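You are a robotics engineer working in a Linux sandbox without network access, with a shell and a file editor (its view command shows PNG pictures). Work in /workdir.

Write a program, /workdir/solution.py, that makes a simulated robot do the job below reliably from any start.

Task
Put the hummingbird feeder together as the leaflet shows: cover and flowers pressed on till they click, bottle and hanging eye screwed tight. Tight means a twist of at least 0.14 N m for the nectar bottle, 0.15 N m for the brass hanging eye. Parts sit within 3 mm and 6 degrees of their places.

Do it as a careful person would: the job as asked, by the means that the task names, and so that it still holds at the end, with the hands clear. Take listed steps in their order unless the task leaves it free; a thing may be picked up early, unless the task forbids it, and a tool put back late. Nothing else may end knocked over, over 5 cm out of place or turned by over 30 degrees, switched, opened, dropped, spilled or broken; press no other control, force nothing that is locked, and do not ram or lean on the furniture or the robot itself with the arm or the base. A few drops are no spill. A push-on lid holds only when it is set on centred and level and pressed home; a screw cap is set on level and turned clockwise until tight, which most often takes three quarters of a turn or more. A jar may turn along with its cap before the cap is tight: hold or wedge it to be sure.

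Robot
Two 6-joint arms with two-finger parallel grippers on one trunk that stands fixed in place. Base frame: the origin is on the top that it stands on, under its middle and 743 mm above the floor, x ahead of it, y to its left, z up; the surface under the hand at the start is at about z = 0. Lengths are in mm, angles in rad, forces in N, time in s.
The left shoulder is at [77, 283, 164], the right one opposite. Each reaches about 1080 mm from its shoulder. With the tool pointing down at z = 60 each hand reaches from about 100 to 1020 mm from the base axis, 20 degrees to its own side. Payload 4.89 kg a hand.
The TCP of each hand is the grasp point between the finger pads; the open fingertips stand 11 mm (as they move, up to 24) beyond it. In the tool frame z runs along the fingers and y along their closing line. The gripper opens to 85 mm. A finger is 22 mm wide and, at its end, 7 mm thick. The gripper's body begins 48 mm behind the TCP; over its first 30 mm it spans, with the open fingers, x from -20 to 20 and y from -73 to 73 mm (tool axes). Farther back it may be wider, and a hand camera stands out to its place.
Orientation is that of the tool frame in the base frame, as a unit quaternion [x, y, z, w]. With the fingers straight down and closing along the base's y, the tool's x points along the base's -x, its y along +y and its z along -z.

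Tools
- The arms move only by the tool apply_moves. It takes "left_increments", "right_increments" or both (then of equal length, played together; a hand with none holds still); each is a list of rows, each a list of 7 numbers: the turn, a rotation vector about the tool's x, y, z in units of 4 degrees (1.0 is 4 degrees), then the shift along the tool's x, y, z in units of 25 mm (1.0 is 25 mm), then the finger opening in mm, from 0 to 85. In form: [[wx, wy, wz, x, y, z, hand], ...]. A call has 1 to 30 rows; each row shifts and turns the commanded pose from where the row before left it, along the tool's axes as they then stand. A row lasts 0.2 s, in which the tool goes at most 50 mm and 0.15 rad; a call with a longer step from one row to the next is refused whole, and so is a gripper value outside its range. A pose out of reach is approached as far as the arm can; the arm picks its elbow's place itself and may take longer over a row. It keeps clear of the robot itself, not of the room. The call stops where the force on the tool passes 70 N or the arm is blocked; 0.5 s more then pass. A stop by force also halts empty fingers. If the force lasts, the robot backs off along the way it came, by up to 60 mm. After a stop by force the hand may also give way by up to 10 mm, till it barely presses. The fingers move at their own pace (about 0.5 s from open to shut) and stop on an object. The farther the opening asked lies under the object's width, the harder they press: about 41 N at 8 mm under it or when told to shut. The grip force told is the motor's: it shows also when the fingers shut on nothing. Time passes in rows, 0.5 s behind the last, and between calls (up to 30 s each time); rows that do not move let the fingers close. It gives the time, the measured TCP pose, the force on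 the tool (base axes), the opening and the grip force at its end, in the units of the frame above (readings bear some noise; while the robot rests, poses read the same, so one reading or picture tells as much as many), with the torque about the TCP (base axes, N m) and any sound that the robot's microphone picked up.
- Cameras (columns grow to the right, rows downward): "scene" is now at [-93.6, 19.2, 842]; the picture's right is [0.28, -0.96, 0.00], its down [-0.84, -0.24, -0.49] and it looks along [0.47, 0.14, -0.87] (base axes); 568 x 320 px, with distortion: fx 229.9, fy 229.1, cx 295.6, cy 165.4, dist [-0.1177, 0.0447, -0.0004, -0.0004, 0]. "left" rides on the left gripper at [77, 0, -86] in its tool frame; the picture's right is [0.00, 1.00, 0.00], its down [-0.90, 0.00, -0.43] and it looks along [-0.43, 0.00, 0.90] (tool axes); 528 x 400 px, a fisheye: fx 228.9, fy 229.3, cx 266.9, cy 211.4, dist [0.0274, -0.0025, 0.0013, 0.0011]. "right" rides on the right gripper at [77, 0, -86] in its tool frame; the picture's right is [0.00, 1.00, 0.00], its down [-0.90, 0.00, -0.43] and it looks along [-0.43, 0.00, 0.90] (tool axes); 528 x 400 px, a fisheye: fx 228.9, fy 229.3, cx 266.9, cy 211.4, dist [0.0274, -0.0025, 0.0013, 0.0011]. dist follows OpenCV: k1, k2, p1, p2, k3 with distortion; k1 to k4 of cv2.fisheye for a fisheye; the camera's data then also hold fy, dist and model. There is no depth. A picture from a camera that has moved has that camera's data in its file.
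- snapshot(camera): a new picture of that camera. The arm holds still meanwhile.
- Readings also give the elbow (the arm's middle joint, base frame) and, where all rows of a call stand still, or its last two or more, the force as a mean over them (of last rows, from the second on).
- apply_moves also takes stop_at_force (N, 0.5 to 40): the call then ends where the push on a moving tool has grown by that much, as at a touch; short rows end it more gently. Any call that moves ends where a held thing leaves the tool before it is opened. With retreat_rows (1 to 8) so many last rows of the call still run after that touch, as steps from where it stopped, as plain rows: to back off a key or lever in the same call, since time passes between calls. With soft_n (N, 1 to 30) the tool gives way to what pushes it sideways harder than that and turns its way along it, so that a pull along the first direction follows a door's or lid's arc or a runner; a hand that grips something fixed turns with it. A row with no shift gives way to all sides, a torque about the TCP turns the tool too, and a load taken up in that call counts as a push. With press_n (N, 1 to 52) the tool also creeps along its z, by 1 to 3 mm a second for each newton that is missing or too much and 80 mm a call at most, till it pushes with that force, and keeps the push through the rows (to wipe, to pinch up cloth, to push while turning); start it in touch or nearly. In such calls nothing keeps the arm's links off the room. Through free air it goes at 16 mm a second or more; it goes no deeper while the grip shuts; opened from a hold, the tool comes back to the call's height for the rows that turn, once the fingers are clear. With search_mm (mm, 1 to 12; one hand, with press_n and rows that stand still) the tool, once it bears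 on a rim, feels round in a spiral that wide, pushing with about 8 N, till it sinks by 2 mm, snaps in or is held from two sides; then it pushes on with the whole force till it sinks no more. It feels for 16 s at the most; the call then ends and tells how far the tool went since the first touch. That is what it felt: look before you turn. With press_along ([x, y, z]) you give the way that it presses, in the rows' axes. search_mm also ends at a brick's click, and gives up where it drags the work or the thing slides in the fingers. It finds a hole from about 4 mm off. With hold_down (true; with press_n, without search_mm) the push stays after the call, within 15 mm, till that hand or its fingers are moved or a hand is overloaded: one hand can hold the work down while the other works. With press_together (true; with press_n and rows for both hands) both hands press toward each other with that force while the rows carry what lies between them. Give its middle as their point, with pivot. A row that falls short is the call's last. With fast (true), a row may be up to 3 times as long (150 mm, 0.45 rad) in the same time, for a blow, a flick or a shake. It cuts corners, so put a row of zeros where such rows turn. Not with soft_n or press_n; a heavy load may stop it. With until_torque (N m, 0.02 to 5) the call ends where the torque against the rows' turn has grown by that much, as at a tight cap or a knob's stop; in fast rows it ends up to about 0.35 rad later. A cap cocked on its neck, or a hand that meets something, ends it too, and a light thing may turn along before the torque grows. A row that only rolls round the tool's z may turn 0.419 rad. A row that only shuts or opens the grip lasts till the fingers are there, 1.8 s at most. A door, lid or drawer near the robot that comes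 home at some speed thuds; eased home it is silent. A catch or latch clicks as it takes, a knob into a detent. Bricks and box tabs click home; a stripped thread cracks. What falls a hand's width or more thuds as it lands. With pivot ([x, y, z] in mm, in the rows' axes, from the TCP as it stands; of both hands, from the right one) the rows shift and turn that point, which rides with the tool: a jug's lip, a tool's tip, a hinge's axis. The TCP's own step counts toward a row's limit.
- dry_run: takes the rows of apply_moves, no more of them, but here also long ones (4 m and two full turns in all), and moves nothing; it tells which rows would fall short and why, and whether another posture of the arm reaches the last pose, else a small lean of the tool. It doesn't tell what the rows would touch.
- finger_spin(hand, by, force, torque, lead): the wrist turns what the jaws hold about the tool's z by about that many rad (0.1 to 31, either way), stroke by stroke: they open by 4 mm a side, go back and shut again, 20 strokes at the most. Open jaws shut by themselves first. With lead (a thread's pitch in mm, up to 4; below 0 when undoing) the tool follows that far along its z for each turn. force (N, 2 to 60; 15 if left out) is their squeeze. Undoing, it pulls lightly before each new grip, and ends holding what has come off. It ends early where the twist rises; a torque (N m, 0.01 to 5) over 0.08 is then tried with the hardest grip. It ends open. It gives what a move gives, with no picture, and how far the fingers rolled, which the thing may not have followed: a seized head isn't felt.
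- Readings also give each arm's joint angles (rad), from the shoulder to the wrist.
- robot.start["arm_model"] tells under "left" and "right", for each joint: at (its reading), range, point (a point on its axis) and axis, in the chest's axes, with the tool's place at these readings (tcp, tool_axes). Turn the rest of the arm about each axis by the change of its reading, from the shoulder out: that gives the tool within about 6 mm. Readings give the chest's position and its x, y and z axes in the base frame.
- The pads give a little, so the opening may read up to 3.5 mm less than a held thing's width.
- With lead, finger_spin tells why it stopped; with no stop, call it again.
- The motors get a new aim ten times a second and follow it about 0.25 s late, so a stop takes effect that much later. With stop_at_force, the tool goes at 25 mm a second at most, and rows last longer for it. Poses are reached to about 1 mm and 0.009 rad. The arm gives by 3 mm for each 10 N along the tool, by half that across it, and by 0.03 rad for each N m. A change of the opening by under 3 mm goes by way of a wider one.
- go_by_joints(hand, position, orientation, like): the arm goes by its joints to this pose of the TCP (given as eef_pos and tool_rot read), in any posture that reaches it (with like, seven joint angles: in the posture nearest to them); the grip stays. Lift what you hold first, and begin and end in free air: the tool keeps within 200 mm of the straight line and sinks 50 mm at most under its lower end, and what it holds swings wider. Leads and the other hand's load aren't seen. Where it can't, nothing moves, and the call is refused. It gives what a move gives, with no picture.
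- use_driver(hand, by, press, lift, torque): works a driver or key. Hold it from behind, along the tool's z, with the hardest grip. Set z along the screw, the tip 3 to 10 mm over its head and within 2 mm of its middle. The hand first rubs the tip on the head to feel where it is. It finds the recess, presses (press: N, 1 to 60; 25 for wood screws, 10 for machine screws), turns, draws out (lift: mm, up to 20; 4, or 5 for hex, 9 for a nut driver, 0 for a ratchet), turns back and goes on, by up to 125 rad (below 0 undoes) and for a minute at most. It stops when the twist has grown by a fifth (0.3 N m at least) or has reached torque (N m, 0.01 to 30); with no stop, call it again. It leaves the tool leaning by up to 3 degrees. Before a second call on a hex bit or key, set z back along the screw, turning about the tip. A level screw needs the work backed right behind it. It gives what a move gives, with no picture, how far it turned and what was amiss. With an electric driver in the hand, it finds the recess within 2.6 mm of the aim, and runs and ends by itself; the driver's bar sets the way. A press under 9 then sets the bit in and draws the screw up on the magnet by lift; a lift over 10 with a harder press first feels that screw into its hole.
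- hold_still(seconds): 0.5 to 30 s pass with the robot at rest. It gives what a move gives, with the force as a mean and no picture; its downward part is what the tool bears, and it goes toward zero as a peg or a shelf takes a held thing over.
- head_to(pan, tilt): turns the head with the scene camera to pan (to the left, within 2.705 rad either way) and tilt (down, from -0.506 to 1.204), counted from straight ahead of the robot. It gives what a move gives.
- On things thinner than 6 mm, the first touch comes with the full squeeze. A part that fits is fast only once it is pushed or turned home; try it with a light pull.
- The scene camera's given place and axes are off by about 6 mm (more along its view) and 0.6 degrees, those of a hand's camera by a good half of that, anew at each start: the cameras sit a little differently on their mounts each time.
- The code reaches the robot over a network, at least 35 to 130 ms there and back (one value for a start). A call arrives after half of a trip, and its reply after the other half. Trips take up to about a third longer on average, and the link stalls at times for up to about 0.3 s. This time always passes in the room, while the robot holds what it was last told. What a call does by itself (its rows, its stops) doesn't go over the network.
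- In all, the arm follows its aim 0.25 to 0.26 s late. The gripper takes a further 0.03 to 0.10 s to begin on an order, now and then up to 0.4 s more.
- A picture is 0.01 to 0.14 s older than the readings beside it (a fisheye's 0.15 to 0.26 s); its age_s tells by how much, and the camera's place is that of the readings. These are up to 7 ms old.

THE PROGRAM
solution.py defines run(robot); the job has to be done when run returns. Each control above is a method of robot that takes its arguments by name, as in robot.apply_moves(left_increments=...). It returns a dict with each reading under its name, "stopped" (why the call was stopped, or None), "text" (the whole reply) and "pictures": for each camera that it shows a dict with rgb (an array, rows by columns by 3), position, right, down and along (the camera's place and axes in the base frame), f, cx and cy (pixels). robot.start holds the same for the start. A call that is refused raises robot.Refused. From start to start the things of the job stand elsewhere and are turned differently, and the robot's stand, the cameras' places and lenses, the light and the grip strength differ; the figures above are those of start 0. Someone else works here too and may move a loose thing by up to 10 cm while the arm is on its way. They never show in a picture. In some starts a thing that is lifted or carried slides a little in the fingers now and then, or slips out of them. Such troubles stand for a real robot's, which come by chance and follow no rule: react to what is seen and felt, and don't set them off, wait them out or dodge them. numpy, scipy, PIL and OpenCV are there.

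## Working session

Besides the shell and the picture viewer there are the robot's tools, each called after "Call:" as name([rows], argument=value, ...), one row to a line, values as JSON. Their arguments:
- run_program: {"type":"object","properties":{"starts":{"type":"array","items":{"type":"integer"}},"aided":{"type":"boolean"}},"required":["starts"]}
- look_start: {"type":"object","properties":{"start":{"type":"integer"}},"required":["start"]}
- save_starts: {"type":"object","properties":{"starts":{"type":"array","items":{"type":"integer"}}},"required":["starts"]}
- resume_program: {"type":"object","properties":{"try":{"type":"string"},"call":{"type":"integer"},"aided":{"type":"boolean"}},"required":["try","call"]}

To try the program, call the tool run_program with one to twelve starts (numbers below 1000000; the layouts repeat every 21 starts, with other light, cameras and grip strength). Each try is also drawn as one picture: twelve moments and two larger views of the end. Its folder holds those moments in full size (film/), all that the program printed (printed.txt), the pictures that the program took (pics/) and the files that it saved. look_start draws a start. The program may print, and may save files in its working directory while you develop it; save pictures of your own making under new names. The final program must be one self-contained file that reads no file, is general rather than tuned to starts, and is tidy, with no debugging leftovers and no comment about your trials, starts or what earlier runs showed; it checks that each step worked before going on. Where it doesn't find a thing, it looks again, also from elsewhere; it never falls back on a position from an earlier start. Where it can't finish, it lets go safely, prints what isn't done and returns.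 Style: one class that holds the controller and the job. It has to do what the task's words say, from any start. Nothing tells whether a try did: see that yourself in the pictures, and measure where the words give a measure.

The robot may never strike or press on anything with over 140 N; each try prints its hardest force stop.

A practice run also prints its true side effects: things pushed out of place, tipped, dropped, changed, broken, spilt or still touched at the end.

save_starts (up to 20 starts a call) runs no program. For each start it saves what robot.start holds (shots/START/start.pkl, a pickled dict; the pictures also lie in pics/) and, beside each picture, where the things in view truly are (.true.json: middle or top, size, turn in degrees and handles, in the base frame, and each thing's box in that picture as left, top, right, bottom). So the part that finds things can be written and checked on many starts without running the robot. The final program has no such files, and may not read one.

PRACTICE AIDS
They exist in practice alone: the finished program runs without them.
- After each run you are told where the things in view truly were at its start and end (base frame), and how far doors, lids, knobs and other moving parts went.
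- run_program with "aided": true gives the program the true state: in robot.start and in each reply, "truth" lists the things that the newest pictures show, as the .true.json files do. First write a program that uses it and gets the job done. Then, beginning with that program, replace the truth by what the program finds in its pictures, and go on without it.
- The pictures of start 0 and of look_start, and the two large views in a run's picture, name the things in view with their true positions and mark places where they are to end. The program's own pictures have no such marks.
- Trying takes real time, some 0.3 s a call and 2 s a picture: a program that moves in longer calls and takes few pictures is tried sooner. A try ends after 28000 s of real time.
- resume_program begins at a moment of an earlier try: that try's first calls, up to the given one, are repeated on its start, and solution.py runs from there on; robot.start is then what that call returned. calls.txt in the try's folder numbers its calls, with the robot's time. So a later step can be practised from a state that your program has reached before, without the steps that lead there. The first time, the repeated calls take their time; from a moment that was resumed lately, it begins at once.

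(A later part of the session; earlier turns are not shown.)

```bash
cd /workdir && cat src/a_head* src/b_parts* && cat sm2.sh sm.sh build.sh x2.py
```

```text
"""Puts the hummingbird feeder together: cover, four flowers, bottle, roof, ant moat, hanging eye.

Parts are found by colour in the scene and hand pictures and then measured by fitting their
outlines. Lengths are in mm, angles in rad, forces in N, torques in N m. A frame is a 4 x 4 matrix.
"""
import contextlib
import functools
import itertools
import re
from types import SimpleNamespace

import cv2
import numpy as np
from scipy.spatial.transform import Rotation

UP = np.array([0.0, 0.0, 1.0])
HANDS = ("left", "right")


# ---------------------------------------------------------------- frames

def unit(v):
    v = np.asarray(v, float)
    return v / (np.linalg.norm(v, axis=-1, keepdims=True) + 1e-12)


def turn(vector):
    return Rotation.from_rotvec(vector).as_matrix()


def turn_vector(matrix):
    return Rotation.from_matrix(matrix).as_rotvec()


def wrap(angle, period=2 * np.pi):
    return (angle + period / 2) % period - period / 2


def heading(angle):
    return np.stack([np.cos(angle), np.sin(angle), np.zeros_like(angle)], -1)


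def frame(position=(0, 0, 0), axes=None):
    out = np.eye(4)
    out[:3, 3] = position
    if axes is not None:
        out[:3, :3] = axes
    return out


def inverse(pose):
    return frame(-pose[:3, :3].T @ pose[:3, 3], pose[:3, :3].T)


def apply(pose, points):
    return np.asarray(points, float) @ pose[:3, :3].T + pose[:3, 3]


def shifted(poses, by):
    return frame(by) @ poses


def tilt_of(pose):
    return float(np.arccos(np.clip(pose[2, 2], -1, 1)))


def yaw_of(pose):
    return float(np.arctan2(pose[1, 0], pose[0, 0]))


def gap(a, b):
    """Distance on the table between two frames."""
    return float(np.linalg.norm(a[:2, 3] - b[:2, 3]))


def fingers_down(yaw, lean=0.0):
    """Tool axes: the camera looks towards yaw and the fingers lean that way from straight down."""
    return turn(UP * yaw) @ turn([0, -lean, 0]) @ np.diag([-1.0, 1.0, -1.0])



# ---------------------------------------------------------------- shapes

def circle(radius, height, count=None, centre=(0, 0)):
    """Points and tangents of a level circle."""
    angles = np.linspace(0, 2 * np.pi, count or int(np.clip(radius * 2.5, 14, 100)), endpoint=False)
    return radius * heading(angles) + [*centre, height], heading(angles + np.pi / 2)


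def wire(corners, step=5.0):
    """Points and tangents along straight pieces, the corners left out."""
    points, tangents = [], []
    for a, b in zip(corners[:-1], corners[1:]):
        count = max(1, int(np.linalg.norm(b - a) / step))
        points.append(a + (np.arange(count)[:, None] + 0.5) / count * (b - a))
        tangents.append(np.tile(unit(b - a), (count, 1)))
    return np.vstack(points), np.vstack(tangents)


PERCH = 87.8 * heading(np.arange(17) * np.pi / 8) + 12 * UP
SPOKES = [np.outer([68, 84], heading(np.pi / 4 + k * np.pi / 2)) + 12 * UP for k in range(4)]
HOLES = 46.0 * heading(np.arange(4) * np.pi / 2) + 10.5 * UP
BLOCK = np.array([90.0, 60.0, 10.0])
BLOCK_FOOT = np.array([[1, 1, 0], [-1, 1, 0], [-1, -1, 0], [1, -1, 0], [1, 1, 0]]) * BLOCK
RING = tuple(a[:, [0, 2, 1]] + [0, 0, z] for a, z in zip(circle(11.7, 0, 28), (29.0, 0)))

# Each part is a profile (radius, height) turned about its z axis, with its foot at z = 0.
# blob: colour, height and radius of the patch it is found by; creases: circles that show as edges;
# lines: other edges; tubes: (points, tangents, radius); bulk: the profile to keep clear of; tipped: tilts at which it can also rest.
SHAPES = {
    "dish": dict(blob=("green", 18, 55), profile=[(0, 0), (64, 0), (65.5, 30), (62.5, 30), (60, 3), (0, 3)],
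                 creases=[(65.5, 30), (62.5, 30)], bulk=[(0, 0), (91, 0), (91, 15), (66, 15), (66, 30), (0, 30)],
                 tubes=[(*wire(PERCH, 8), 2.0)] + [(*wire(spoke, 3), 2.0) for spoke in SPOKES]),
    "cover": dict(blob=("red", 10, 55), creases=[(66.7, 10.5), (19.5, 26.8), (15, 26.8)],
                  profile=[(0, 0), (60, 0), (60, 7), (66.7, 7), (66.7, 10.5), (19.5, 10.5), (19.5, 26.8), (15, 26.8),
                           (15, 10.5), (0, 10.5)], lines=[circle(4.8, h[2], 16, h[:2]) for h in HOLES]),
    "flower": dict(blob=("yellow", 14, 12), creases=[(4, 0), (13.3, 20.5)], lines=[circle(2.4, 15.5, 30)],
                   profile=[(0, 0), (4, 0), (4, 9), (11.3, 9), (13, 13), (13.3, 20.5), (2.4, 15.5), (0, 15.5)],
                   tipped=(0.89, 1.52, np.pi)),
    "bottle": dict(blob=("copper", 128, 22), creases=[(25.8, 121.2), (26.2, 130), (26, 40.6), (13.8, 1), (2.7, 191)],
                   lying_blob=("pink", 80, 26), blurred=(0, 16, 40),
                   profile=[(0, 0), (13, 0), (13, 16), (26, 40), (26, 121.3), (26, 130), (12, 133), (12, 140.5), (2.8, 140.5),
                            (2.8, 192), (0, 192)], tipped=(np.pi / 2,)),
    "roof": dict(blob=("copper", 10, 55), creases=[(70.6, 0.7), (12.9, 21.2), (12.2, 34.4), (3.1, 34.5)],
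                 profile=[(0, 18), (12, 18), (70, 0), (70.6, 0), (70.6, 1), (12.5, 21.2), (12.2, 34.4), (0, 34.4)]),
    "cup": dict(blob=("red", 18, 22), creases=[(22.3, 1.4), (24.1, 25.7), (22, 26.6), (7, 28), (3.5, 28)],
                profile=[(0, 0), (22, 0), (24, 26), (22, 26), (19.5, 2), (7, 2), (7, 28), (0, 28)], blurred=(0, 2),
                bulk=[(0, 0), (24, 0), (24, 28), (0, 28)], tipped=(np.pi / 2, np.pi)),
    "eye": dict(blob=("brass", 10, 10), creases=[(10.8, 0), (11, 11.3)], tubes=[(*RING, 2.5)],
                profile=[(0, 0), (11, 0), (11, 11.3), (4, 11.3), (4, 15), (0, 15)],
                bulk=[(0, 0), (11, 0), (15.5, 24), (15.5, 35), (7, 45), (0, 45)], tipped=(1.83,)),
    "block": dict(blob=("wood", 20, 55), profile=[], creases=[], lines=[wire(BLOCK_FOOT), wire(BLOCK_FOOT + 20 * UP)]),
}
LEAFLET, LEAFLET_SLOPE = np.array([210.0, 96.5, 265.0]), 0.53
ORDER = ("cover", "flower", "flower", "flower", "flower", "bottle", "roof", "cup", "eye")
SNAPS = ("cover", "flower")
NAMES = {"cover": "feeder cover", "flower": "feeding flower", "bottle": "nectar bottle", "roof": "rain roof",
         "cup": "ant moat cup", "eye": "hanging eye", "dish": "nectar dish"}
# Grips on a standing and on a lying part: the height on its axis, how far the fingertips may pass it, the width there.
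GRIPS = {"cover": [(20, 7, 39)], "flower": [(16.5, 5, 27), (15, 5, 27)], "bottle": [(158, 16, 5.5), (100, 12, 52)],
         "roof": [(28.5, 5.5, 26)], "cup": [(22, 11, 48), (20, 8, 47)], "eye": [(29.5, 11.5, 6), (4.5, 5, 22)]}
TWIST_GRIPS = {"bottle": (137, 3.7, 24), "eye": GRIPS["eye"][0]}
# Height of a part's foot when it misses and bears on the rim, how far it sinks when it finds its way in,
# how far off it may be for that, and the height of its foot when it is home.
FITS = {"cover": (30, 4, 2.5, 23), "flower": (34, 4, 2.2, 25), "bottle": (50, 6, 1.3, 34), "roof": (208, 6, 1.2, 156),
        "cup": (226, 6, 1.0, 191.5), "eye": (226, 2.4, 0.9, 219.5)}
PITCH, TIGHT = {"bottle": 3.0, "eye": 1.0}, 0.2
ROD_SLIDE = 40.0  # how far the bottle's rod can slide through the fingers
CELL, BORDER = 0.25, 30.0


@functools.cache
def distance_table(kind, bulky):
    shape = SHAPES[kind]
    profile = np.array(shape.get("bulk", shape["profile"]) if bulky else shape["profile"], float)
    size = np.ceil((profile.max(0) + [BORDER, 2 * BORDER]) / CELL).astype(int)
    solid = np.zeros(size[::-1], np.uint8)
    cv2.fillPoly(solid, [np.round((profile + [0, BORDER]) / CELL).astype(np.int32)], 1)
    outside, inside = (cv2.distanceTransform(side, cv2.DIST_L2, cv2.DIST_MASK_PRECISE) for side in (1 - solid, solid))
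    return (outside - np.maximum(inside - 1, 0)) * CELL


def distance_to(kind, points, bulky=True):
    """Signed distance of points, given in the thing's own frame, from its surface."""
    if kind == "block":
        beyond = abs(points - BLOCK[2] * UP) - BLOCK
        return np.linalg.norm(np.maximum(beyond, 0), axis=-1) + np.minimum(beyond.max(-1), 0)
    if kind == "leaflet":
        face = (LEAFLET_SLOPE * points[..., 2] - LEAFLET[1] - points[..., 1]) / np.hypot(1, LEAFLET_SLOPE)
        return np.maximum(face, (abs(points) - LEAFLET).max(-1))
    table = distance_table(kind, bulky)
    across, up = np.hypot(points[..., 0], points[..., 1]) / CELL, (points[..., 2] + BORDER) / CELL
    column, row = np.minimum(across, table.shape[1] - 1), np.clip(up, 0, table.shape[0] - 1)
    return table[(row + 0.5).astype(int), (column + 0.5).astype(int)] + np.hypot(across - column, up - row) * CELL * 0.8


@functools.cache
def solids(kind):
    """Convex pieces of a thing, each as its colour and a cloud of points."""
    if kind == "block":
        rim = np.vstack([wire(BLOCK_FOOT, 30)[0], BLOCK_FOOT])
        return [("wood", np.vstack([rim, rim + 2 * BLOCK[2] * UP]))]
    shape, pieces = SHAPES[kind], []
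    for low, high in zip(shape["profile"][:-1], shape["profile"][1:]):
        if high[1] > low[1]:
            colour = shape["blob"][0] if kind != "bottle" else "pink" if low[1] < 120 else "copper" if low[1] < 140 else "brass"
            pieces.append((colour, np.vstack([circle(*end, 20)[0] for end in (low, high)])))
    if kind == "eye":
        beads = RING[0][::2, None] + 2.7 * np.vstack([np.eye(3), -np.eye(3)])
        pieces += [("brass", np.vstack(pair)) for pair in zip(beads, np.roll(beads, 1, 0))]
    return pieces


@functools.cache
def extent(kind):
    """Middle of a thing in its own frame, and the radius of a ball round it."""
    points = np.vstack([cloud for _, cloud in solids(kind)])
    middle = UP * points[:, 2].max() / 2
    return middle, np.linalg.norm(points - middle, axis=1).max()


def middle_of(kind, pose):
    return apply(pose, extent(kind)[0])


def crease_of(profile, crease, camera):
    """The part of a crease at which one of the two faces that meet there is turned to the camera."""
    corner = np.argmin(np.linalg.norm(np.subtract(profile, crease), axis=1))
    points, tangents = circle(*crease)
    outward, sight = np.cross(tangents, UP), unit(camera - points)
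    facing = [(sight * (rise * outward - spread * UP)).sum(1) > 0.05
              for spread, rise in unit(np.diff(profile[max(corner - 1, 0):corner + 2], axis=0))]
    return points[np.any(facing, 0)], tangents[np.any(facing, 0)]


def edges_of(kind, camera):
    """Points and tangents of all edges and outlines as seen from this point of the part's frame."""
    shape = SHAPES[kind]
    curves = [crease_of(shape["profile"], crease, camera) for crease in shape["creases"]] + shape.get("lines", [])
    away, towards = np.hypot(camera[0], camera[1]) + 1e-6, np.arctan2(camera[1], camera[0])
    for (r0, z0), (r1, z1) in zip(shape["profile"][:-1], shape["profile"][1:]):
        cosine = (r0 + (r1 - r0) * (camera[2] - z0) / (z1 - z0)) / away if z1 - z0 > 4 else 1
        for side in (-1, 1) if abs(cosine) < 1 and z0 not in shape.get("blurred", ()) else ():
            outward = heading(towards + side * np.arccos(cosine))
            curves.append(wire([r0 * outward + z0 * UP, r1 * outward + z1 * UP], 3.0))
    for points, tangents, radius in shape.get("tubes", []):
        across = radius * unit(np.cross(tangents, camera - points))
        curves += [(points + across, tangents), (points - across, tangents)]
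    return tuple(np.vstack(part) for part in zip(*curves))
#!/bin/bash
# sm2.sh NNN: only what is unusual
./sm.sh $1 | python3 -c "
import sys,re
for l in sys.stdin:
    l=l.rstrip()
    if re.match(r'\d+s p\d+ (SURVEY \[\]|CAL)',l) or re.match(r'  \d+s p\d+ feeder True .*moved\d\.',l) or 'put together' in l:continue
    m=re.match(r'\d+s p\d+ (flower|cover|roof|cup) .* lows(\d+) +-> True (\S+)',l)
    if m and int(m.group(2))<7 and abs(float(m.group(3)))<2 and 'pop' not in l:continue
    l=re.sub(r' held\(([^)]*)\)\(([^)]*)\) err\(([^)]*)\)',lambda m:m.group(0) if max(abs(float(x)) for g in m.groups() for x in g.split())>2.5 else '',l)
    print(re.sub(r'/[-\d.]+','',l)[:260] if l[0]!='=' else l[17:])
"
#!/bin/bash
# sm.sh NNN: compact summary of the dev logs of a run_program call
for d in /workdir/runs/$1*; do echo "== $d"; python3 - $d <<'P'
import sys,re
out=[];taps=0;T=[]
for l in open(sys.argv[1]+'/log.txt'):
    l=l.rstrip();m=re.match(r'(\d+)s r\d+ c\d+ p(\d+) +(.*)',l)
    if not m:out.append('  !! '+l);continue
    t,p,s=m.groups();w=s.split()
    if w[0]=='low':taps+=1
    elif w[0]=='tw' and w[1]=='0.06':T.append(w[3][2:]+'/'+re.findall(r'([-\d.]+)\)',s)[-1])
    elif w[0]=='GRIP':out.append(f'{t}s p{p} {w[1]} {w[2][0]} {w[3]} {w[4]}');taps=0
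    elif w[0]=='held':out[-1]+=' held'+re.sub(r'held \w+ shift ','',s).replace(' deg ','')
    elif w[0]=='PUT':out[-1]+=' '+s
    elif w[0]=='HEARD':out[-1]+=' '+w[1]
    elif w[0]=='INSPECT':out[-1]+=f' lows{taps} {" ".join(T)} -> {w[2]} {w[3]} @{t}';T=[]
    elif w[0] in('NOTE','STOP','DRY'):out.append(f'  {t}s p{p} '+s[:130])
    elif w[0]=='SURVEY':out.append(f'{t}s p{p} '+s[:s.index(']')+1])
    elif w[0]=='CAL':out.append(f'{t}s p{p} '+s)
    elif w[0] in('rec','feeder'):
        mv=float(re.search(r'moved([\d.]+)',s).group(1));e=re.search(r'err\((.*?)\)',s)
        if mv>15 or 'False' in s or (e and max(abs(float(x)) for x in e.group(1).split()[:2])>3.5):out.append(f'  {t}s p{p} '+s[:110])
print('\n'.join(out))
P
done
#!/bin/bash
# build.sh [tail.py]: solution.py from src (+ a development tail)
cd /workdir; cat src/*.py > solution.py; for t in "$@"; do cat $t >> solution.py; done


import pickle,time,traceback
np.set_printoptions(precision=1,suppress=True,linewidth=200)
SAVE=True;CAP=1500;MAXTROUBLE=7
def f1(v): return '('+' '.join(f'{x:.1f}' for x in np.ravel(v))+')'
class Stop(Exception):pass
LOG=open('log.txt','w');_print=print;TROUBLE=[]
def print(*a):
    _print(*a);_print(*a,file=LOG,flush=True);TROUBLE.append(a)
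    if len(TROUBLE)>MAXTROUBLE:raise Stop()
class Dev(FeederJob):
    n=0;truth=[];calls=0;t0=time.time()
    def log(self,*a): _print(f"{self.reading['t']:.0f}s r{time.time()-self.t0:.0f} c{self.calls} p{self.n}",*a,file=LOG,flush=True)
    def call(self,control,**kw):
        self.calls+=1
        if self.reading['t']>CAP or time.time()-self.t0>3600:raise Stop()
        super().call(control,**kw)
        h=re.findall(r"heard: (.*)", self.reading["text"])
        if h:self.log('HEARD',h)
        for l in self.reading['text'].split('\n'):
            if re.search('leant|short|slid|touch|brush',l) and 'as much as' not in l:self.log('NOTE',l[:160])
        if self.reading['stopped'] and 'as much as' not in self.reading['stopped'] and 'until_torque' not in kw:self.log('STOP',self.reading['stopped'][:150])
    def look(self,c):
        self.calls+=1
        r=self.robot.snapshot(camera=c);self.n+=1;self.truth=r.get('truth') or []
        v=self.view_of(c,r['pictures'][c]);v['n']=self.n
        if SAVE:pickle.dump({'pic':r['pictures'][c],'last':{k:v for k,v in self.reading.items() if k!='pictures'},'truth':self.truth,'corr':self.correction[c],'hand':c,'corrs':dict(self.correction),'cal':set(self.calibrated),
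          'things':[(t.kind,t.pose,t in self.feeder,t is self.held) for t in self.things],'in_hand':self.held.in_hand if self.held else None},open(f'{self.n:03d}.pkl','wb'))
        return v
    def err(self,t):
        T=[x for x in self.truth if x['name'].endswith(t.kind)]
        if not T:return ''
        m=t.pose[:3,3] if t.kind=='leaflet' else middle_of(t.kind,t.pose);x=min(T,key=lambda x:np.linalg.norm(m-x['centre']))
        return f"err{f1(m-x['centre'])} t{x['tilt']}"+(f" dyaw{np.degrees(wrap(yaw_of(t.pose)-np.radians(x['yaw']),np.pi/2)):.0f}" if t.kind in('cover','dish','eye') else '')
    def survey(self):
        super().survey();self.log('SURVEY',self.missing(),' '.join(f"{t.kind[:3]}({t.pose[0,3]:.0f},{t.pose[1,3]:.0f}"+(f" y{np.degrees(yaw_of(t.pose)):.0f})" if t.kind=='leaflet' else ')') for t in self.things))
    def recognise(self,part,views,reach=150.):
        b=part.pose;r=super().recognise(part,views,reach)
        self.log(' rec',part.kind,len(views),r,f1(part.pose[:3,3]),f'tilt{np.degrees(tilt_of(part.pose)):.0f} moved{gap(b,part.pose):.1f}',self.err(part));return r
    def fit_feeder(self,views):
        b=self.feeder[0].pose;r=super().fit_feeder(views)
        self.log(' feeder',r,f1(self.feeder[0].pose[:2,3]),f'moved{gap(b,self.feeder[0].pose):.1f}',self.err(self.feeder[:2][-1]),*[f'rod{f1(apply(t.pose,192*UP)[:2])}' for t in self.feeder if t.kind=='bottle']);return r
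    def in_reach(self,hand,poses):
        self.calls+=1;r=self.robot.dry_run(**self.rows(hand,self.tool(hand),poses))['text']
        if 'fall short' in r:self.log('DRY',r[:250])
        return 'fall short' not in r
    def calibrate(self,hand):
        if hand not in self.calibrated:
            super().calibrate(hand);C=self.correction[hand];self.log('CAL',hand,f1(C[:3,3]),f1(np.degrees(turn_vector(C[:3,:3]))*10),self.err(self.feeder[0]))
    def grip(self,part,hand,grasp,opening,width):
        self.grips=getattr(self,'grips',0)+1
        if self.grips>24:raise Stop()
        super().grip(part,hand,grasp,opening,width)
        self.log('GRIP',part.kind,hand,f'w{self.width(hand)} lean{np.degrees(np.pi-tilt_of(grasp)):.0f} roll{self.roll(hand):.1f}',f1(apply(part.in_hand,part.grip)))
    def fit_held(self,view):
        p=self.held;b=p.in_hand;r=super().fit_held(view)
        self.log(' held',p.kind,'shift',f1(apply(p.in_hand,p.grip)-apply(b,p.grip)),'deg',f1(np.degrees(turn_vector(p.in_hand[:3,:3]@b[:3,:3].T))),self.err(p));return r
    def lower(self,pose,force,step):
        r=super().lower(pose,force,step);h=self.held.hand
        self.log('  low',f'f{force}',f1(r[:3,3]),'stop' if self.reading['stopped'] else '',f1(self.reading[h+'_wrist_force']));return r
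    def feel_in(self,part,seat):
        self.log('FEEL',part.kind,f1(seat[:3,3]));return super().feel_in(part,seat)
    def twist(self,part,angle,**kw):
        super().twist(part,angle,**kw);r=self.reading[part.hand+'_ft_torque'][2]
        self.log('  tw',f'{angle:.2f} roll{self.roll(part.hand):.2f} T{r:.2f}',f1(part.pose[:3,3]),f1(self.reading[part.hand+'_wrist_force']),'stop' if self.reading['stopped'] else '')
    def bear_down(self,part,push,angle=0.):
        r=super().bear_down(part,push,angle)
        self.log("  tw",f"{angle:.2f} roll{self.roll(part.hand):.2f} T{r:.2f}",f1(part.pose[:3,3]),f1(self.reading[part.hand+'_wrist_force']));return r
    def drag(self,part):
        b=part.pose;super().drag(part);self.log('NOTE drag',part.kind,f1(b[:3,3]),f1(part.pose[:3,3]))
    def wind_back(self,part,firmly):
        super().wind_back(part,firmly);self.log('  wb',f'w{part.width} roll{self.roll(part.hand):.2f}',f1(self.carried()[:3,3]),f1(self.reading[part.hand+'_wrist_force']),f"T{self.reading[part.hand+'_ft_torque'][2]:.2f}")
    def poke(self,hand,spots):
        super().poke(hand,spots);self.log('NOTE poke',hand,len(spots),self.sprung())
    def put_down(self):
        p=self.held;super().put_down();self.log('PUT',p.kind,f1(p.pose[:3,3]),f'tilt{np.degrees(tilt_of(p.pose)):.0f}')
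    def inspect(self,part):
        r=super().inspect(part);self.log('INSPECT',part.kind,r,f'{part.pose[2,3]-FITS[part.kind][3]:.1f}',self.err(part),[(x['name'].split()[-1],x['yaw']) for x in self.truth if x['name'].split()[-1] in('dish','cover')]);return r
def run(robot):
    try:Dev(robot).run()
    except Stop:_print('capped')
    except Exception:_print(traceback.format_exc()[-1500:])
```

```bash
cd /workdir && cat src/g1_motion* src/g2_seeing*
```

```text
# ---------------------------------------------------------------- the job

class FeederJob:
    """Drives the robot and puts the feeder together, one arm at a time."""

    def __init__(self, robot):
        self.robot, self.reading = robot, robot.start
        self.shoulder = {hand: np.add(robot.start["chest position"], robot.start["arm_model"][hand]["point"][0])
                         for hand in HANDS}
        self.command = dict.fromkeys(HANDS, 85.0)
        self.correction = dict.fromkeys(HANDS + ("scene",), np.eye(4))
        self.calibrated = set()
        self.troubles = (RuntimeError, ValueError, robot.Refused)
        self.things, self.feeder, self.vacated = [], [], []
        self.names = itertools.count()
        self.held = self.dropped = None
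        self.sounds, self.mended = [], 0

    # ------------------------------------------------------------ readings and plain moves

    def call(self, control, **arguments):
        self.reading = getattr(self.robot, control)(**arguments)
        for line in re.findall(r"heard: (.*)", self.reading["text"]):
            self.sounds += re.findall(r"[a-z]+", line)

    def tool(self, hand):
        return frame(self.reading[hand + "_eef_pos"], Rotation.from_quat(self.reading[hand + "_tool_rot"]).as_matrix())

    def width(self, hand):
        return self.reading[hand + "_opening"]

    def rows(self, hand, start, poses):
        steps = [inverse(before) @ pose for before, pose in zip([start, *poses], poses)]
        return {hand + "_increments": [[*map(float, turn_vector(step[:3, :3]) / np.radians(4)), *map(float, step[:3, 3] / 25),
                                        float(self.command[hand])] for step in steps]}

    def in_reach(self, hand, poses):
        return "fall short" not in self.robot.dry_run(**self.rows(hand, self.tool(hand), poses))["text"]

    def play(self, hand, poses, **options):
        """Goes through these poses, a row for each. Tells whether the move was stopped."""
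        for first in range(0, len(poses), 30):
            start = self.tool(hand)
            if first and np.linalg.norm((poses[first - 1] - start)[:3, 3]) > 6:
                start = poses[first - 1]
            self.call("apply_moves", **self.rows(hand, start, poses[first:first + 30]), **options)
            if self.reading["stopped"]:
                return True
        return False

    def move(self, hand, pose, step=20.0, **options):
        return self.play(hand, [*straight(self.tool(hand), pose, step), pose], **options)

    def settle(self, hand, pose, within=0.6):
        """Corrects the hand until its measured pose is the one asked for."""
        for _ in range(4):
            error = inverse(self.tool(hand)) @ pose
            if np.linalg.norm(error[:3, 3]) < within and np.linalg.norm(turn_vector(error[:3, :3])) < 0.012 * within / 0.6:
                return
            if self.move(hand, pose, 5.0, stop_at_force=5.0):
                return

    def back_off(self, hand, by=HOVER):
        self.move(hand, self.tool(hand) @ frame(-by * UP), 12.0)

    def fingers(self, hand, *openings):
        """Takes the fingers through these openings."""
        rows = [[0.0] * 6 + [float(np.clip(opening, 0, 85))] for opening in openings]
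        self.command[hand] = rows[-1][6]
        self.call("apply_moves", **{hand + "_increments": rows})

    def shut(self, hand, width):
        """Shuts the fingers, slowly where they are to meet a thing of this width."""
        self.fingers(hand, width + 7.0, width + 3.5, width, 0.0)

    def release(self, part):
        """Opens the fingers little by little, so that what they hold settles softly."""
        first = max(self.width(part.hand) - 3.2, self.command[part.hand] + 3.2)
        self.fingers(part.hand, *np.arange(first, part.opening - 3.2, 3.2)[:4], part.opening)

    # ------------------------------------------------------------ keeping clear

    def of_kind(self, kind):
        return [thing for thing in self.things if thing.kind == kind]

    def bulk(self, hand, opening=None, leeway=0.0):
        """The hand and what it holds, the latter less some leeway, or else the bare hand at this opening, as balls."""
        balls = hand_balls(opening or min(self.width(hand), 85))
        if self.held and self.held.hand == hand and not opening:
            points = apply(self.held.in_hand, np.vstack([cloud[::2] for _, cloud in solids(self.held.kind)[:8]]))
            balls = np.vstack([balls, np.column_stack([points, np.full(len(points), -leeway)])])
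        return balls

    def room_from_things(self, balls, ignore=()):
        """Least distance of each set of balls from the table and the things on it."""
        room = (balls[..., 2] - balls[..., 3]).min(-1)
        for thing in self.things:
            if thing is not self.held and thing not in ignore:
                distance = distance_to(thing.kind, apply(inverse(thing.pose), balls[..., :3])) - balls[..., 3]
                room = np.minimum(room, distance.min(-1) - (8 if thing.kind == "leaflet" else 0))
        return room

    def room_for_arm(self, hand, poses, balls):
        """What is left of the margins that the arm keeps from itself, the mast, the things and the wall."""
        links, exists = arm_links(self.shoulder[hand], SIDE[hand], poses)
        arm, tool = link_balls(links[:, 2:]), placed_balls(poses, balls)
        wrist = np.concatenate([link_balls(links[:, 5:]), tool], 1)
        whole = np.concatenate([arm, tool], 1)
        rooms = [np.where(exists, 1e3, -1e3), capsule_room(wrist, links[:, :3]) - 36, capsule_room(whole, MAST) - 34,
                 capsule_room(tool, links[:, 3:5]) - 30, self.room_from_things(arm[:, 16:]) - 20,
                 self.room_from_things(link_balls(links[:, 1:3])) + 8]
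        for leaflet in self.of_kind("leaflet"):
            local, base = (apply(inverse(leaflet.pose), points) for points in (whole[..., :3], self.shoulder[hand]))
            wall = base[1] + 72 if base[1] > -130 else 120 + 0.33 * abs(local[..., 0])
            rooms.append((wall - local[..., 1] - whole[..., 3]).min(-1))
        return np.min(rooms, axis=0)

    def room(self, hand, poses, margin=18.0, opening=None):
        return np.minimum(self.room_for_arm(hand, poses, self.bulk(hand, opening, 18.0)),
                          self.room_from_things(placed_balls(poses, self.bulk(hand, opening))) - margin)

    def capsules(self, hand, pose):
        """An arm with its hand, as capsules."""
        balls = placed_balls(pose[None], np.array([[0, 0, -20, 62], [0, 0, -75, 76], [75, 0, -100, 28]], float))[0]
        links = arm_links(self.shoulder[hand], SIDE[hand], pose[None])[0][0]
        return np.vstack([links, np.column_stack([balls[:, :3], balls])])

    def room_from_other(self, hand, poses, other_pose):
        links = arm_links(self.shoulder[hand], SIDE[hand], poses)[0]
        balls = np.concatenate([link_balls(links[:, 2:]), placed_balls(poses, self.bulk(hand, leeway=6.0))], 1)
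        return capsule_room(balls, self.capsules(OTHER[hand], other_pose)) - 38

    def parking(self, hand):
        """High poses in which an arm may wait, the nearest first."""
        bearings = SIDE[hand] * np.array([0.0, -0.45, 0.4, 0.85, 1.3] if self.of_kind("leaflet") else [0.0, -0.45])
        position = self.shoulder[hand] * [1, 1, 0] + PARKING_RADIUS * heading(bearings) + PARKING_HEIGHT * UP
        poses = poses_with_roll(self.shoulder[hand], SIDE[hand], position, np.tile(-UP, (len(bearings), 1)), 0 * bearings)
        poses = poses[self.room(hand, poses) >= 0]
        return sorted(poses, key=lambda pose: gap(pose, self.tool(hand))) or [self.tool(hand)]

    def workable(self, hand, poses, margin=18.0, opening=None, squeeze=0.0):
        """Room at these poses, given that the other arm may be parked wherever it suits and be passed closer by squeeze."""
        room = self.room(hand, poses, margin, opening)
        good = room >= 0
        if good.any():
            apart = np.max([self.room_from_other(hand, poses[good], pose) for pose in self.parking(OTHER[hand])], axis=0)
            room[good] = np.minimum(apart + squeeze, room[good])
        return room

    def ways(self, hand, goal):
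        """Ways to the goal that are clear of all but the other arm."""
        step = 25.0 if self.held and self.held.hand == hand else 40.0
        for poses in routes(self.shoulder[hand], SIDE[hand], self.tool(hand), goal, step):
            if passable(poses, lambda some: self.room(hand, some)):
                yield poses

    def route(self, hand, ways, other_pose):
        """The first of these ways that is clear of the other arm, or None."""
        return next((poses[1:] for poses in ways if passable(poses, lambda some: self.room_from_other(hand, some, other_pose))), None)

    def travel(self, hand, goal, then=(), make_way=True):
        """Goes to a pose in free air, if there is a way. The other arm is parked clear of the poses that follow, too."""
        other, ends = OTHER[hand], np.array([goal, *then])
        places = [(min(self.room_from_other(hand, ends, pose).min(), 0), pose) for pose in self.parking(other)]
        places = sorted([place for place in places if place[0] >= -SQUEEZE], key=lambda place: -place[0])
        any_way, *copies = itertools.tee(self.ways(hand, goal), len(places) + 1)
        for (_, waiting), ways in zip(places, copies):
            way = self.route(hand, ways, waiting)
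            parked = np.linalg.norm((waiting - self.tool(other))[:3, 3]) < 15
            way_out = [] if parked or way is None else self.route(other, self.ways(other, waiting), self.tool(hand))
            if way is not None and way_out is not None:
                self.follow(other, way_out)
                self.follow(hand, way)
                return True
        only_crowded = make_way and bool(places) and next(any_way, None) is not None
        return only_crowded and self.park(hand) and self.travel(hand, goal, then, False)

    def park(self, hand):
        """Takes an arm to a waiting pose. Tells whether it had to move for that."""
        for pose in self.parking(hand):
            way = self.route(hand, self.ways(hand, pose), self.tool(OTHER[hand]))
            if way is not None:
                self.follow(hand, way)
                return len(way) > 5
        return False

    def follow(self, hand, way):
        if len(way) and (self.play(hand, way) or np.linalg.norm((way[-1] - self.tool(hand))[:3, 3]) > 15):
            if self.held:
                self.carried()
            raise RuntimeError(f"the {hand} arm was held up on its way")
        if len(way) > 1 and np.linalg.norm((way[-1] - self.tool(hand))[:3, 3]) > 5:
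            self.move(hand, way[-1])

    # ------------------------------------------------------------ seeing

    def look(self, camera):
        return self.view_of(camera, self.robot.snapshot(camera=camera)["pictures"][camera])

    def view_of(self, camera, picture):
        arms = [self.capsules(hand, self.tool(hand))[:7 if hand == camera else None] for hand in HANDS]
        pole = np.linspace([0, 0, 100, 20], [-140, 0, 745, 20], 30)
        robot = np.vstack([link_balls(np.vstack([MAST[:2], *arms])), pole])
        gripper = () if camera == "scene" else (camera, self.tool(camera), min(self.width(camera), 85))
        return develop(make_view(picture, self.correction[camera], robot, *gripper))

    def look_at(self, hand, target, distance, slant, roll):
        """A list with one picture of a point, from the side that leaves the wrist nearest to this roll, or with none."""
        others = [other for other in self.things if np.linalg.norm(other.pose[:2, 3] - target[:2]) > 15]
        for farther, flatter in ((0, 1), (50, 1), (50, 0.7), (140, 1), (140, 0.6), (260, 0.7)):
            poses = view_poses(target, distance + farther, slant * flatter)
            poses = poses[self.workable(hand, poses) >= 0]
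            blocked = [hidden(target, (pose @ CAMERA)[:3, 3], others, slack=7.0) for pose in poses]
            for pose in poses[np.argsort(abs(self.roll(hand, poses) - roll) + 2.5 * np.array(blocked))[:6:3]]:
                if self.travel(hand, pose):
                    return [self.look(hand)]
        return []

    def roll(self, hand, poses=None):
        return roll_of(self.shoulder[hand], SIDE[hand], self.tool(hand) if poses is None else poses)

    def others(self, thing):
        return [other for other in self.things if other is not thing]

    def loose(self, kind):
        return [thing for thing in self.of_kind(kind) if thing not in self.feeder]

    def missing(self):
        return [kind for kind in ("dish", *dict.fromkeys(ORDER)) if len(self.of_kind(kind)) < max(ORDER.count(kind), 1)]

    def add(self, kind, pose):
        self.things.append(SimpleNamespace(name=next(self.names), kind=kind, pose=pose, tries=0, fast=kind == "dish",
                                           heard=0, spots=[], shunned={hand: [] for hand in HANDS}))

    def floor_at(self, place):
        """Height of what a small thing would lie on at this place."""
        for thing in self.of_kind("block") + [thing for thing in self.feeder if thing.kind == "cover"]:
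            top = 20.0 if thing.kind == "block" else 34.0
            if distance_to(thing.kind, apply(inverse(thing.pose), [*place[:2], top - 2])) < 0:
                return top
        return 0.0

    def finds(self, kind, views, others, tilts, wanted=lambda place: True):
        """Likely poses of a thing, on the table or on other things, that no other thing takes up, as (score, pose)."""
        found, radius = [], SHAPES[kind]["blob"][2]
        for tilt, floor in itertools.product(tilts, (0.0, 20.0, 34.0) if radius < 30 else (0.0,)):
            found += candidates(kind, views, others, tilt, floor,
                                lambda place: wanted(place) and (radius > 30 or self.floor_at(place) == floor))
        return [(score, pose) for score, pose in found if score > 0.3 and self.vacant(kind, pose, others)]

    def vacant(self, kind, pose, others):
        patch, radius = patch_of(kind, pose), SHAPES[kind]["blob"][2]
        return all(distance_to(other.kind, apply(inverse(other.pose), patch)) > min(0.25 * radius, 8)
                   and (other.kind != kind or gap(frame(patch), frame(patch_of(kind, other.pose))) > 1.5 * radius) for other in others)

    def identify(self, views, tipped):
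        """Finds everything but the feeder anew in these views: the large things first, and the clearest of them first."""
        self.things = self.feeder + self.of_kind("leaflet") * bool(self.feeder)
        for kinds in (("dish", "cover", "roof", "block"), ("bottle", "cup", "flower", "eye")):
            found = [(score, kind, pose) for kind in kinds if kind in self.missing() + ["block"]
                     for score, pose in self.finds(kind, views, self.things, (0.0, *SHAPES[kind].get("tipped", ()) * tipped))]
            for _, kind, pose in sorted(found, key=lambda entry: -entry[0]):
                if len(self.of_kind(kind)) < max(ORDER.count(kind), 1) and self.vacant(kind, pose, self.things):
                    self.add(kind, pose)
            if not self.of_kind("leaflet"):
                score, pose = find_leaflet(views, np.array([np.zeros(3)] + [thing.pose[:3, 3] for thing in self.things]))
                if score > 0.25:
                    self.add("leaflet", pose)

    def survey(self):
        """Looks over the table with all three cameras, from further places as long as a part is missing."""
        for hand in HANDS:
            self.park(hand)
        views = []
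        for pan in (1.5, -1.3, 0.2):
            self.call("head_to", pan=pan, tilt=1.2)
            views.append(self.look("scene"))
        for swing, height in ((0.0, 365), (1.3, 340), (-1.3, 340)):
            tipped = bool(self.feeder or swing)
            for hand, lookouts in LOOKOUTS.items():
                for x, y, yaw in lookouts:
                    pose = frame([x, y, height], fingers_down(yaw + swing, -0.2))
                    if self.workable(hand, pose[None])[0] >= 0 and self.travel(hand, pose):
                        views.append(self.look(hand))
                self.identify(views, tipped)
            self.feeder = self.feeder or self.of_kind("dish")
            for hand in LOOKOUTS if self.feeder else ():
                if hand not in self.calibrated and (hand == "right" or self.missing()) and self.attempt(1, self.calibrate, hand):
                    for view in views:
                        view["pose"] = view["given"] @ self.correction[view["hand"] or "scene"]
                    self.identify(views, tipped)
            if not self.missing():
                break
        if not self.feeder:
            raise RuntimeError("the nectar dish was not found")

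    def shows(self, thing, view):
        return likeness([window(view, thing.kind, thing.pose)], thing.kind, thing.pose)

    def refine(self, thing, views, others):
        """Fits a loose thing to the edges in the views. Gives the share of its edges that agrees."""
        patch = patch_of(thing.kind, thing.pose)
        raised = float(self.floor_at(patch) > 0 and thing.kind != "block")
        spins = thing.kind in ("eye", "block") or 0.3 < tilt_of(thing.pose) < 3
        spread = [3, 3, 6 * raised, 0.03 * raised, 0.03 * raised, 0.2 * spins]
        agreement = fit_edges(views, [([thing], frame(patch), spread)], others, reaches=(8, 5, 3, 2, 1.5)[1 - int(raised):])
        if thing.kind == "cover":
            spin_into_place(views, [thing])
            agreement = fit_edges(views, [([thing], frame(patch), [1, 1, 0, 0, 0, 0.03])], others, reaches=(2, 1.5))
        return agreement

    def recognise(self, part, views, reach=150.0):
        """Finds a loose part within reach of its last place, and how it lies. Tells whether it is there."""
        last, others, trials = patch_of(part.kind, part.pose), self.others(part), []
        tilts, reach = (0.0, *SHAPES[part.kind].get("tipped", ())), reach + SHAPES[part.kind]["blob"][2]
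        found = self.finds(part.kind, views, others, tilts, lambda place: np.linalg.norm((place - last)[:2]) < reach)
        still = [self.shows(part, view) for view in views]
        if len(views) > 1 and min(still) > 0.33:
            found.append((0.85 * np.mean(still), part.pose))
        found = [(score - np.linalg.norm((patch_of(part.kind, pose) - last)[:2]) / 1000
                  - (0.03 + 0.05 * (len(views) < 2)) * (tilt_of(pose) > 0.3), pose) for score, pose in found]
        for score, pose in sorted(found, key=lambda entry: -entry[0])[:4]:
            trial = SimpleNamespace(kind=part.kind, pose=pose)
            trials.append((score + 0.4 * self.refine(trial, views, others), trial.pose))
        merit, pose = max(trials, key=lambda entry: entry[0], default=(0, None))
        if merit > 0.5:
            part.pose = pose
        return merit > 0.5

    def fit_feeder(self, views):
        """Measures where the feeder stands, also if it was moved. Tells whether it was seen."""
        before, marker = [thing.pose for thing in self.feeder], self.feeder[0]
        for thing in self.feeder:
            marker = thing if thing.kind in ("cover", "roof") else marker

        def fit_from(jump):
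            for thing, pose in zip(self.feeder, before):
                thing.pose = shifted(pose, jump)
            pivot, copies = frame(self.feeder[0].pose[:3, 3]), [dict(view) for view in views]
            slack = [0, 0, 6 * (views[0]["hand"] not in self.calibrated), 0, 0, 0]
            fit_edges(copies, [(self.feeder, pivot, [3, 3, 0, 0, 0, 0])], self.things, slack, (7, 4, 2.5))
            if marker.kind != "roof" or gap(views[0]["pose"], marker.pose) > 110:
                spin_into_place(copies, self.feeder)
            return fit_edges(copies, [(self.feeder, pivot, [1, 1, 0, 0, 0, 0.03])], self.things, slack, (2, 1.5))

        if fit_from(0) < 0.5:
            for thing, pose in zip(self.feeder, before):
                thing.pose = pose
            found = candidates(marker.kind, views, self.of_kind("leaflet"), floor=marker.pose[2, 3],
                               wanted=lambda place: np.linalg.norm(place[:2] - marker.pose[:2, 3]) < 160)
            jumps = [np.zeros(3)] + [(pose - marker.pose)[:3, 3] * [1, 1, 0] for score, pose in found[:2] if score > 0.15]
            if fit_from(max(jumps, key=fit_from)) < 0.33:
                for thing, pose in zip(self.feeder, before):
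                    thing.pose = pose
                return False
        stack = [thing for thing in self.feeder if thing.kind in ("bottle", "roof", "cup", "eye") and thing.fast]
        if stack:
            fit_edges(views, [(stack, frame(stack[0].pose[:3, 3]), [0.3, 0.3, 0, 0.006, 0.006, 0])], self.things,
                      reaches=(3, 2, 1.5))
        return True

    def feeder_top(self):
        return max(apply(thing.pose, 2 * extent(thing.kind)[0])[2] for thing in self.feeder)

    def view_feeder(self, hand, height, distance, slant, roll):
        """Looks at the feeder at this height and measures it; from farther off and other sides if it does not show."""
        for farther, aside in ((0, 0), (120, 1.5), (0, -1.5), (200, 3)):
            target = self.feeder[0].pose[:3, 3] + height * UP
            views = self.look_at(hand, target, distance + farther, slant, wrap(roll + aside))
            if views and self.fit_feeder(views) and np.linalg.norm(self.feeder[0].pose[:2, 3] - target[:2]) < 40:
                return views
        raise RuntimeError("the feeder is not to be seen")

    def calibrate(self, hand):
        """Finds how a hand's camera sits on its mount, from views all round the feeder."""
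        if hand in self.calibrated:
            return
        views, side, height = [], np.sign(self.roll(hand)) or 1.0, min(self.feeder_top() / 2, 60)
        for distance, slant, roll in ((200, 0.45, 2.4), (270, 0.75, 0.8), (200, 0.45, -0.8), (230, 0.6, -2.4)):
            before = self.feeder[0].pose
            view = self.view_feeder(hand, height, distance + 2 * (height - 15), slant, side * roll)
            views = views * (gap(before, self.feeder[0].pose) < 20) + view
        groups = [(self.feeder, frame(self.feeder[0].pose[:3, 3]), [5, 5, 0, 0, 0, 0.05])]
        groups += [([thing], frame(thing.pose[:3, 3]), [5, 5, 0, 0, 0, 0]) for thing in self.loose("cover") + self.loose("roof")]
        if fit_edges(views, groups, self.things, [4, 4, 4, 0.007, 0.007, 0.007], (9, 7, 5, 3, 2, 1.5, 1.5)) < 0.35 or len(views) < 3:
            raise RuntimeError(f"the {hand} camera could not be calibrated")
        self.correction[hand] = inverse(views[0]["given"]) @ views[0]["pose"]
        self.calibrated.add(hand)
```

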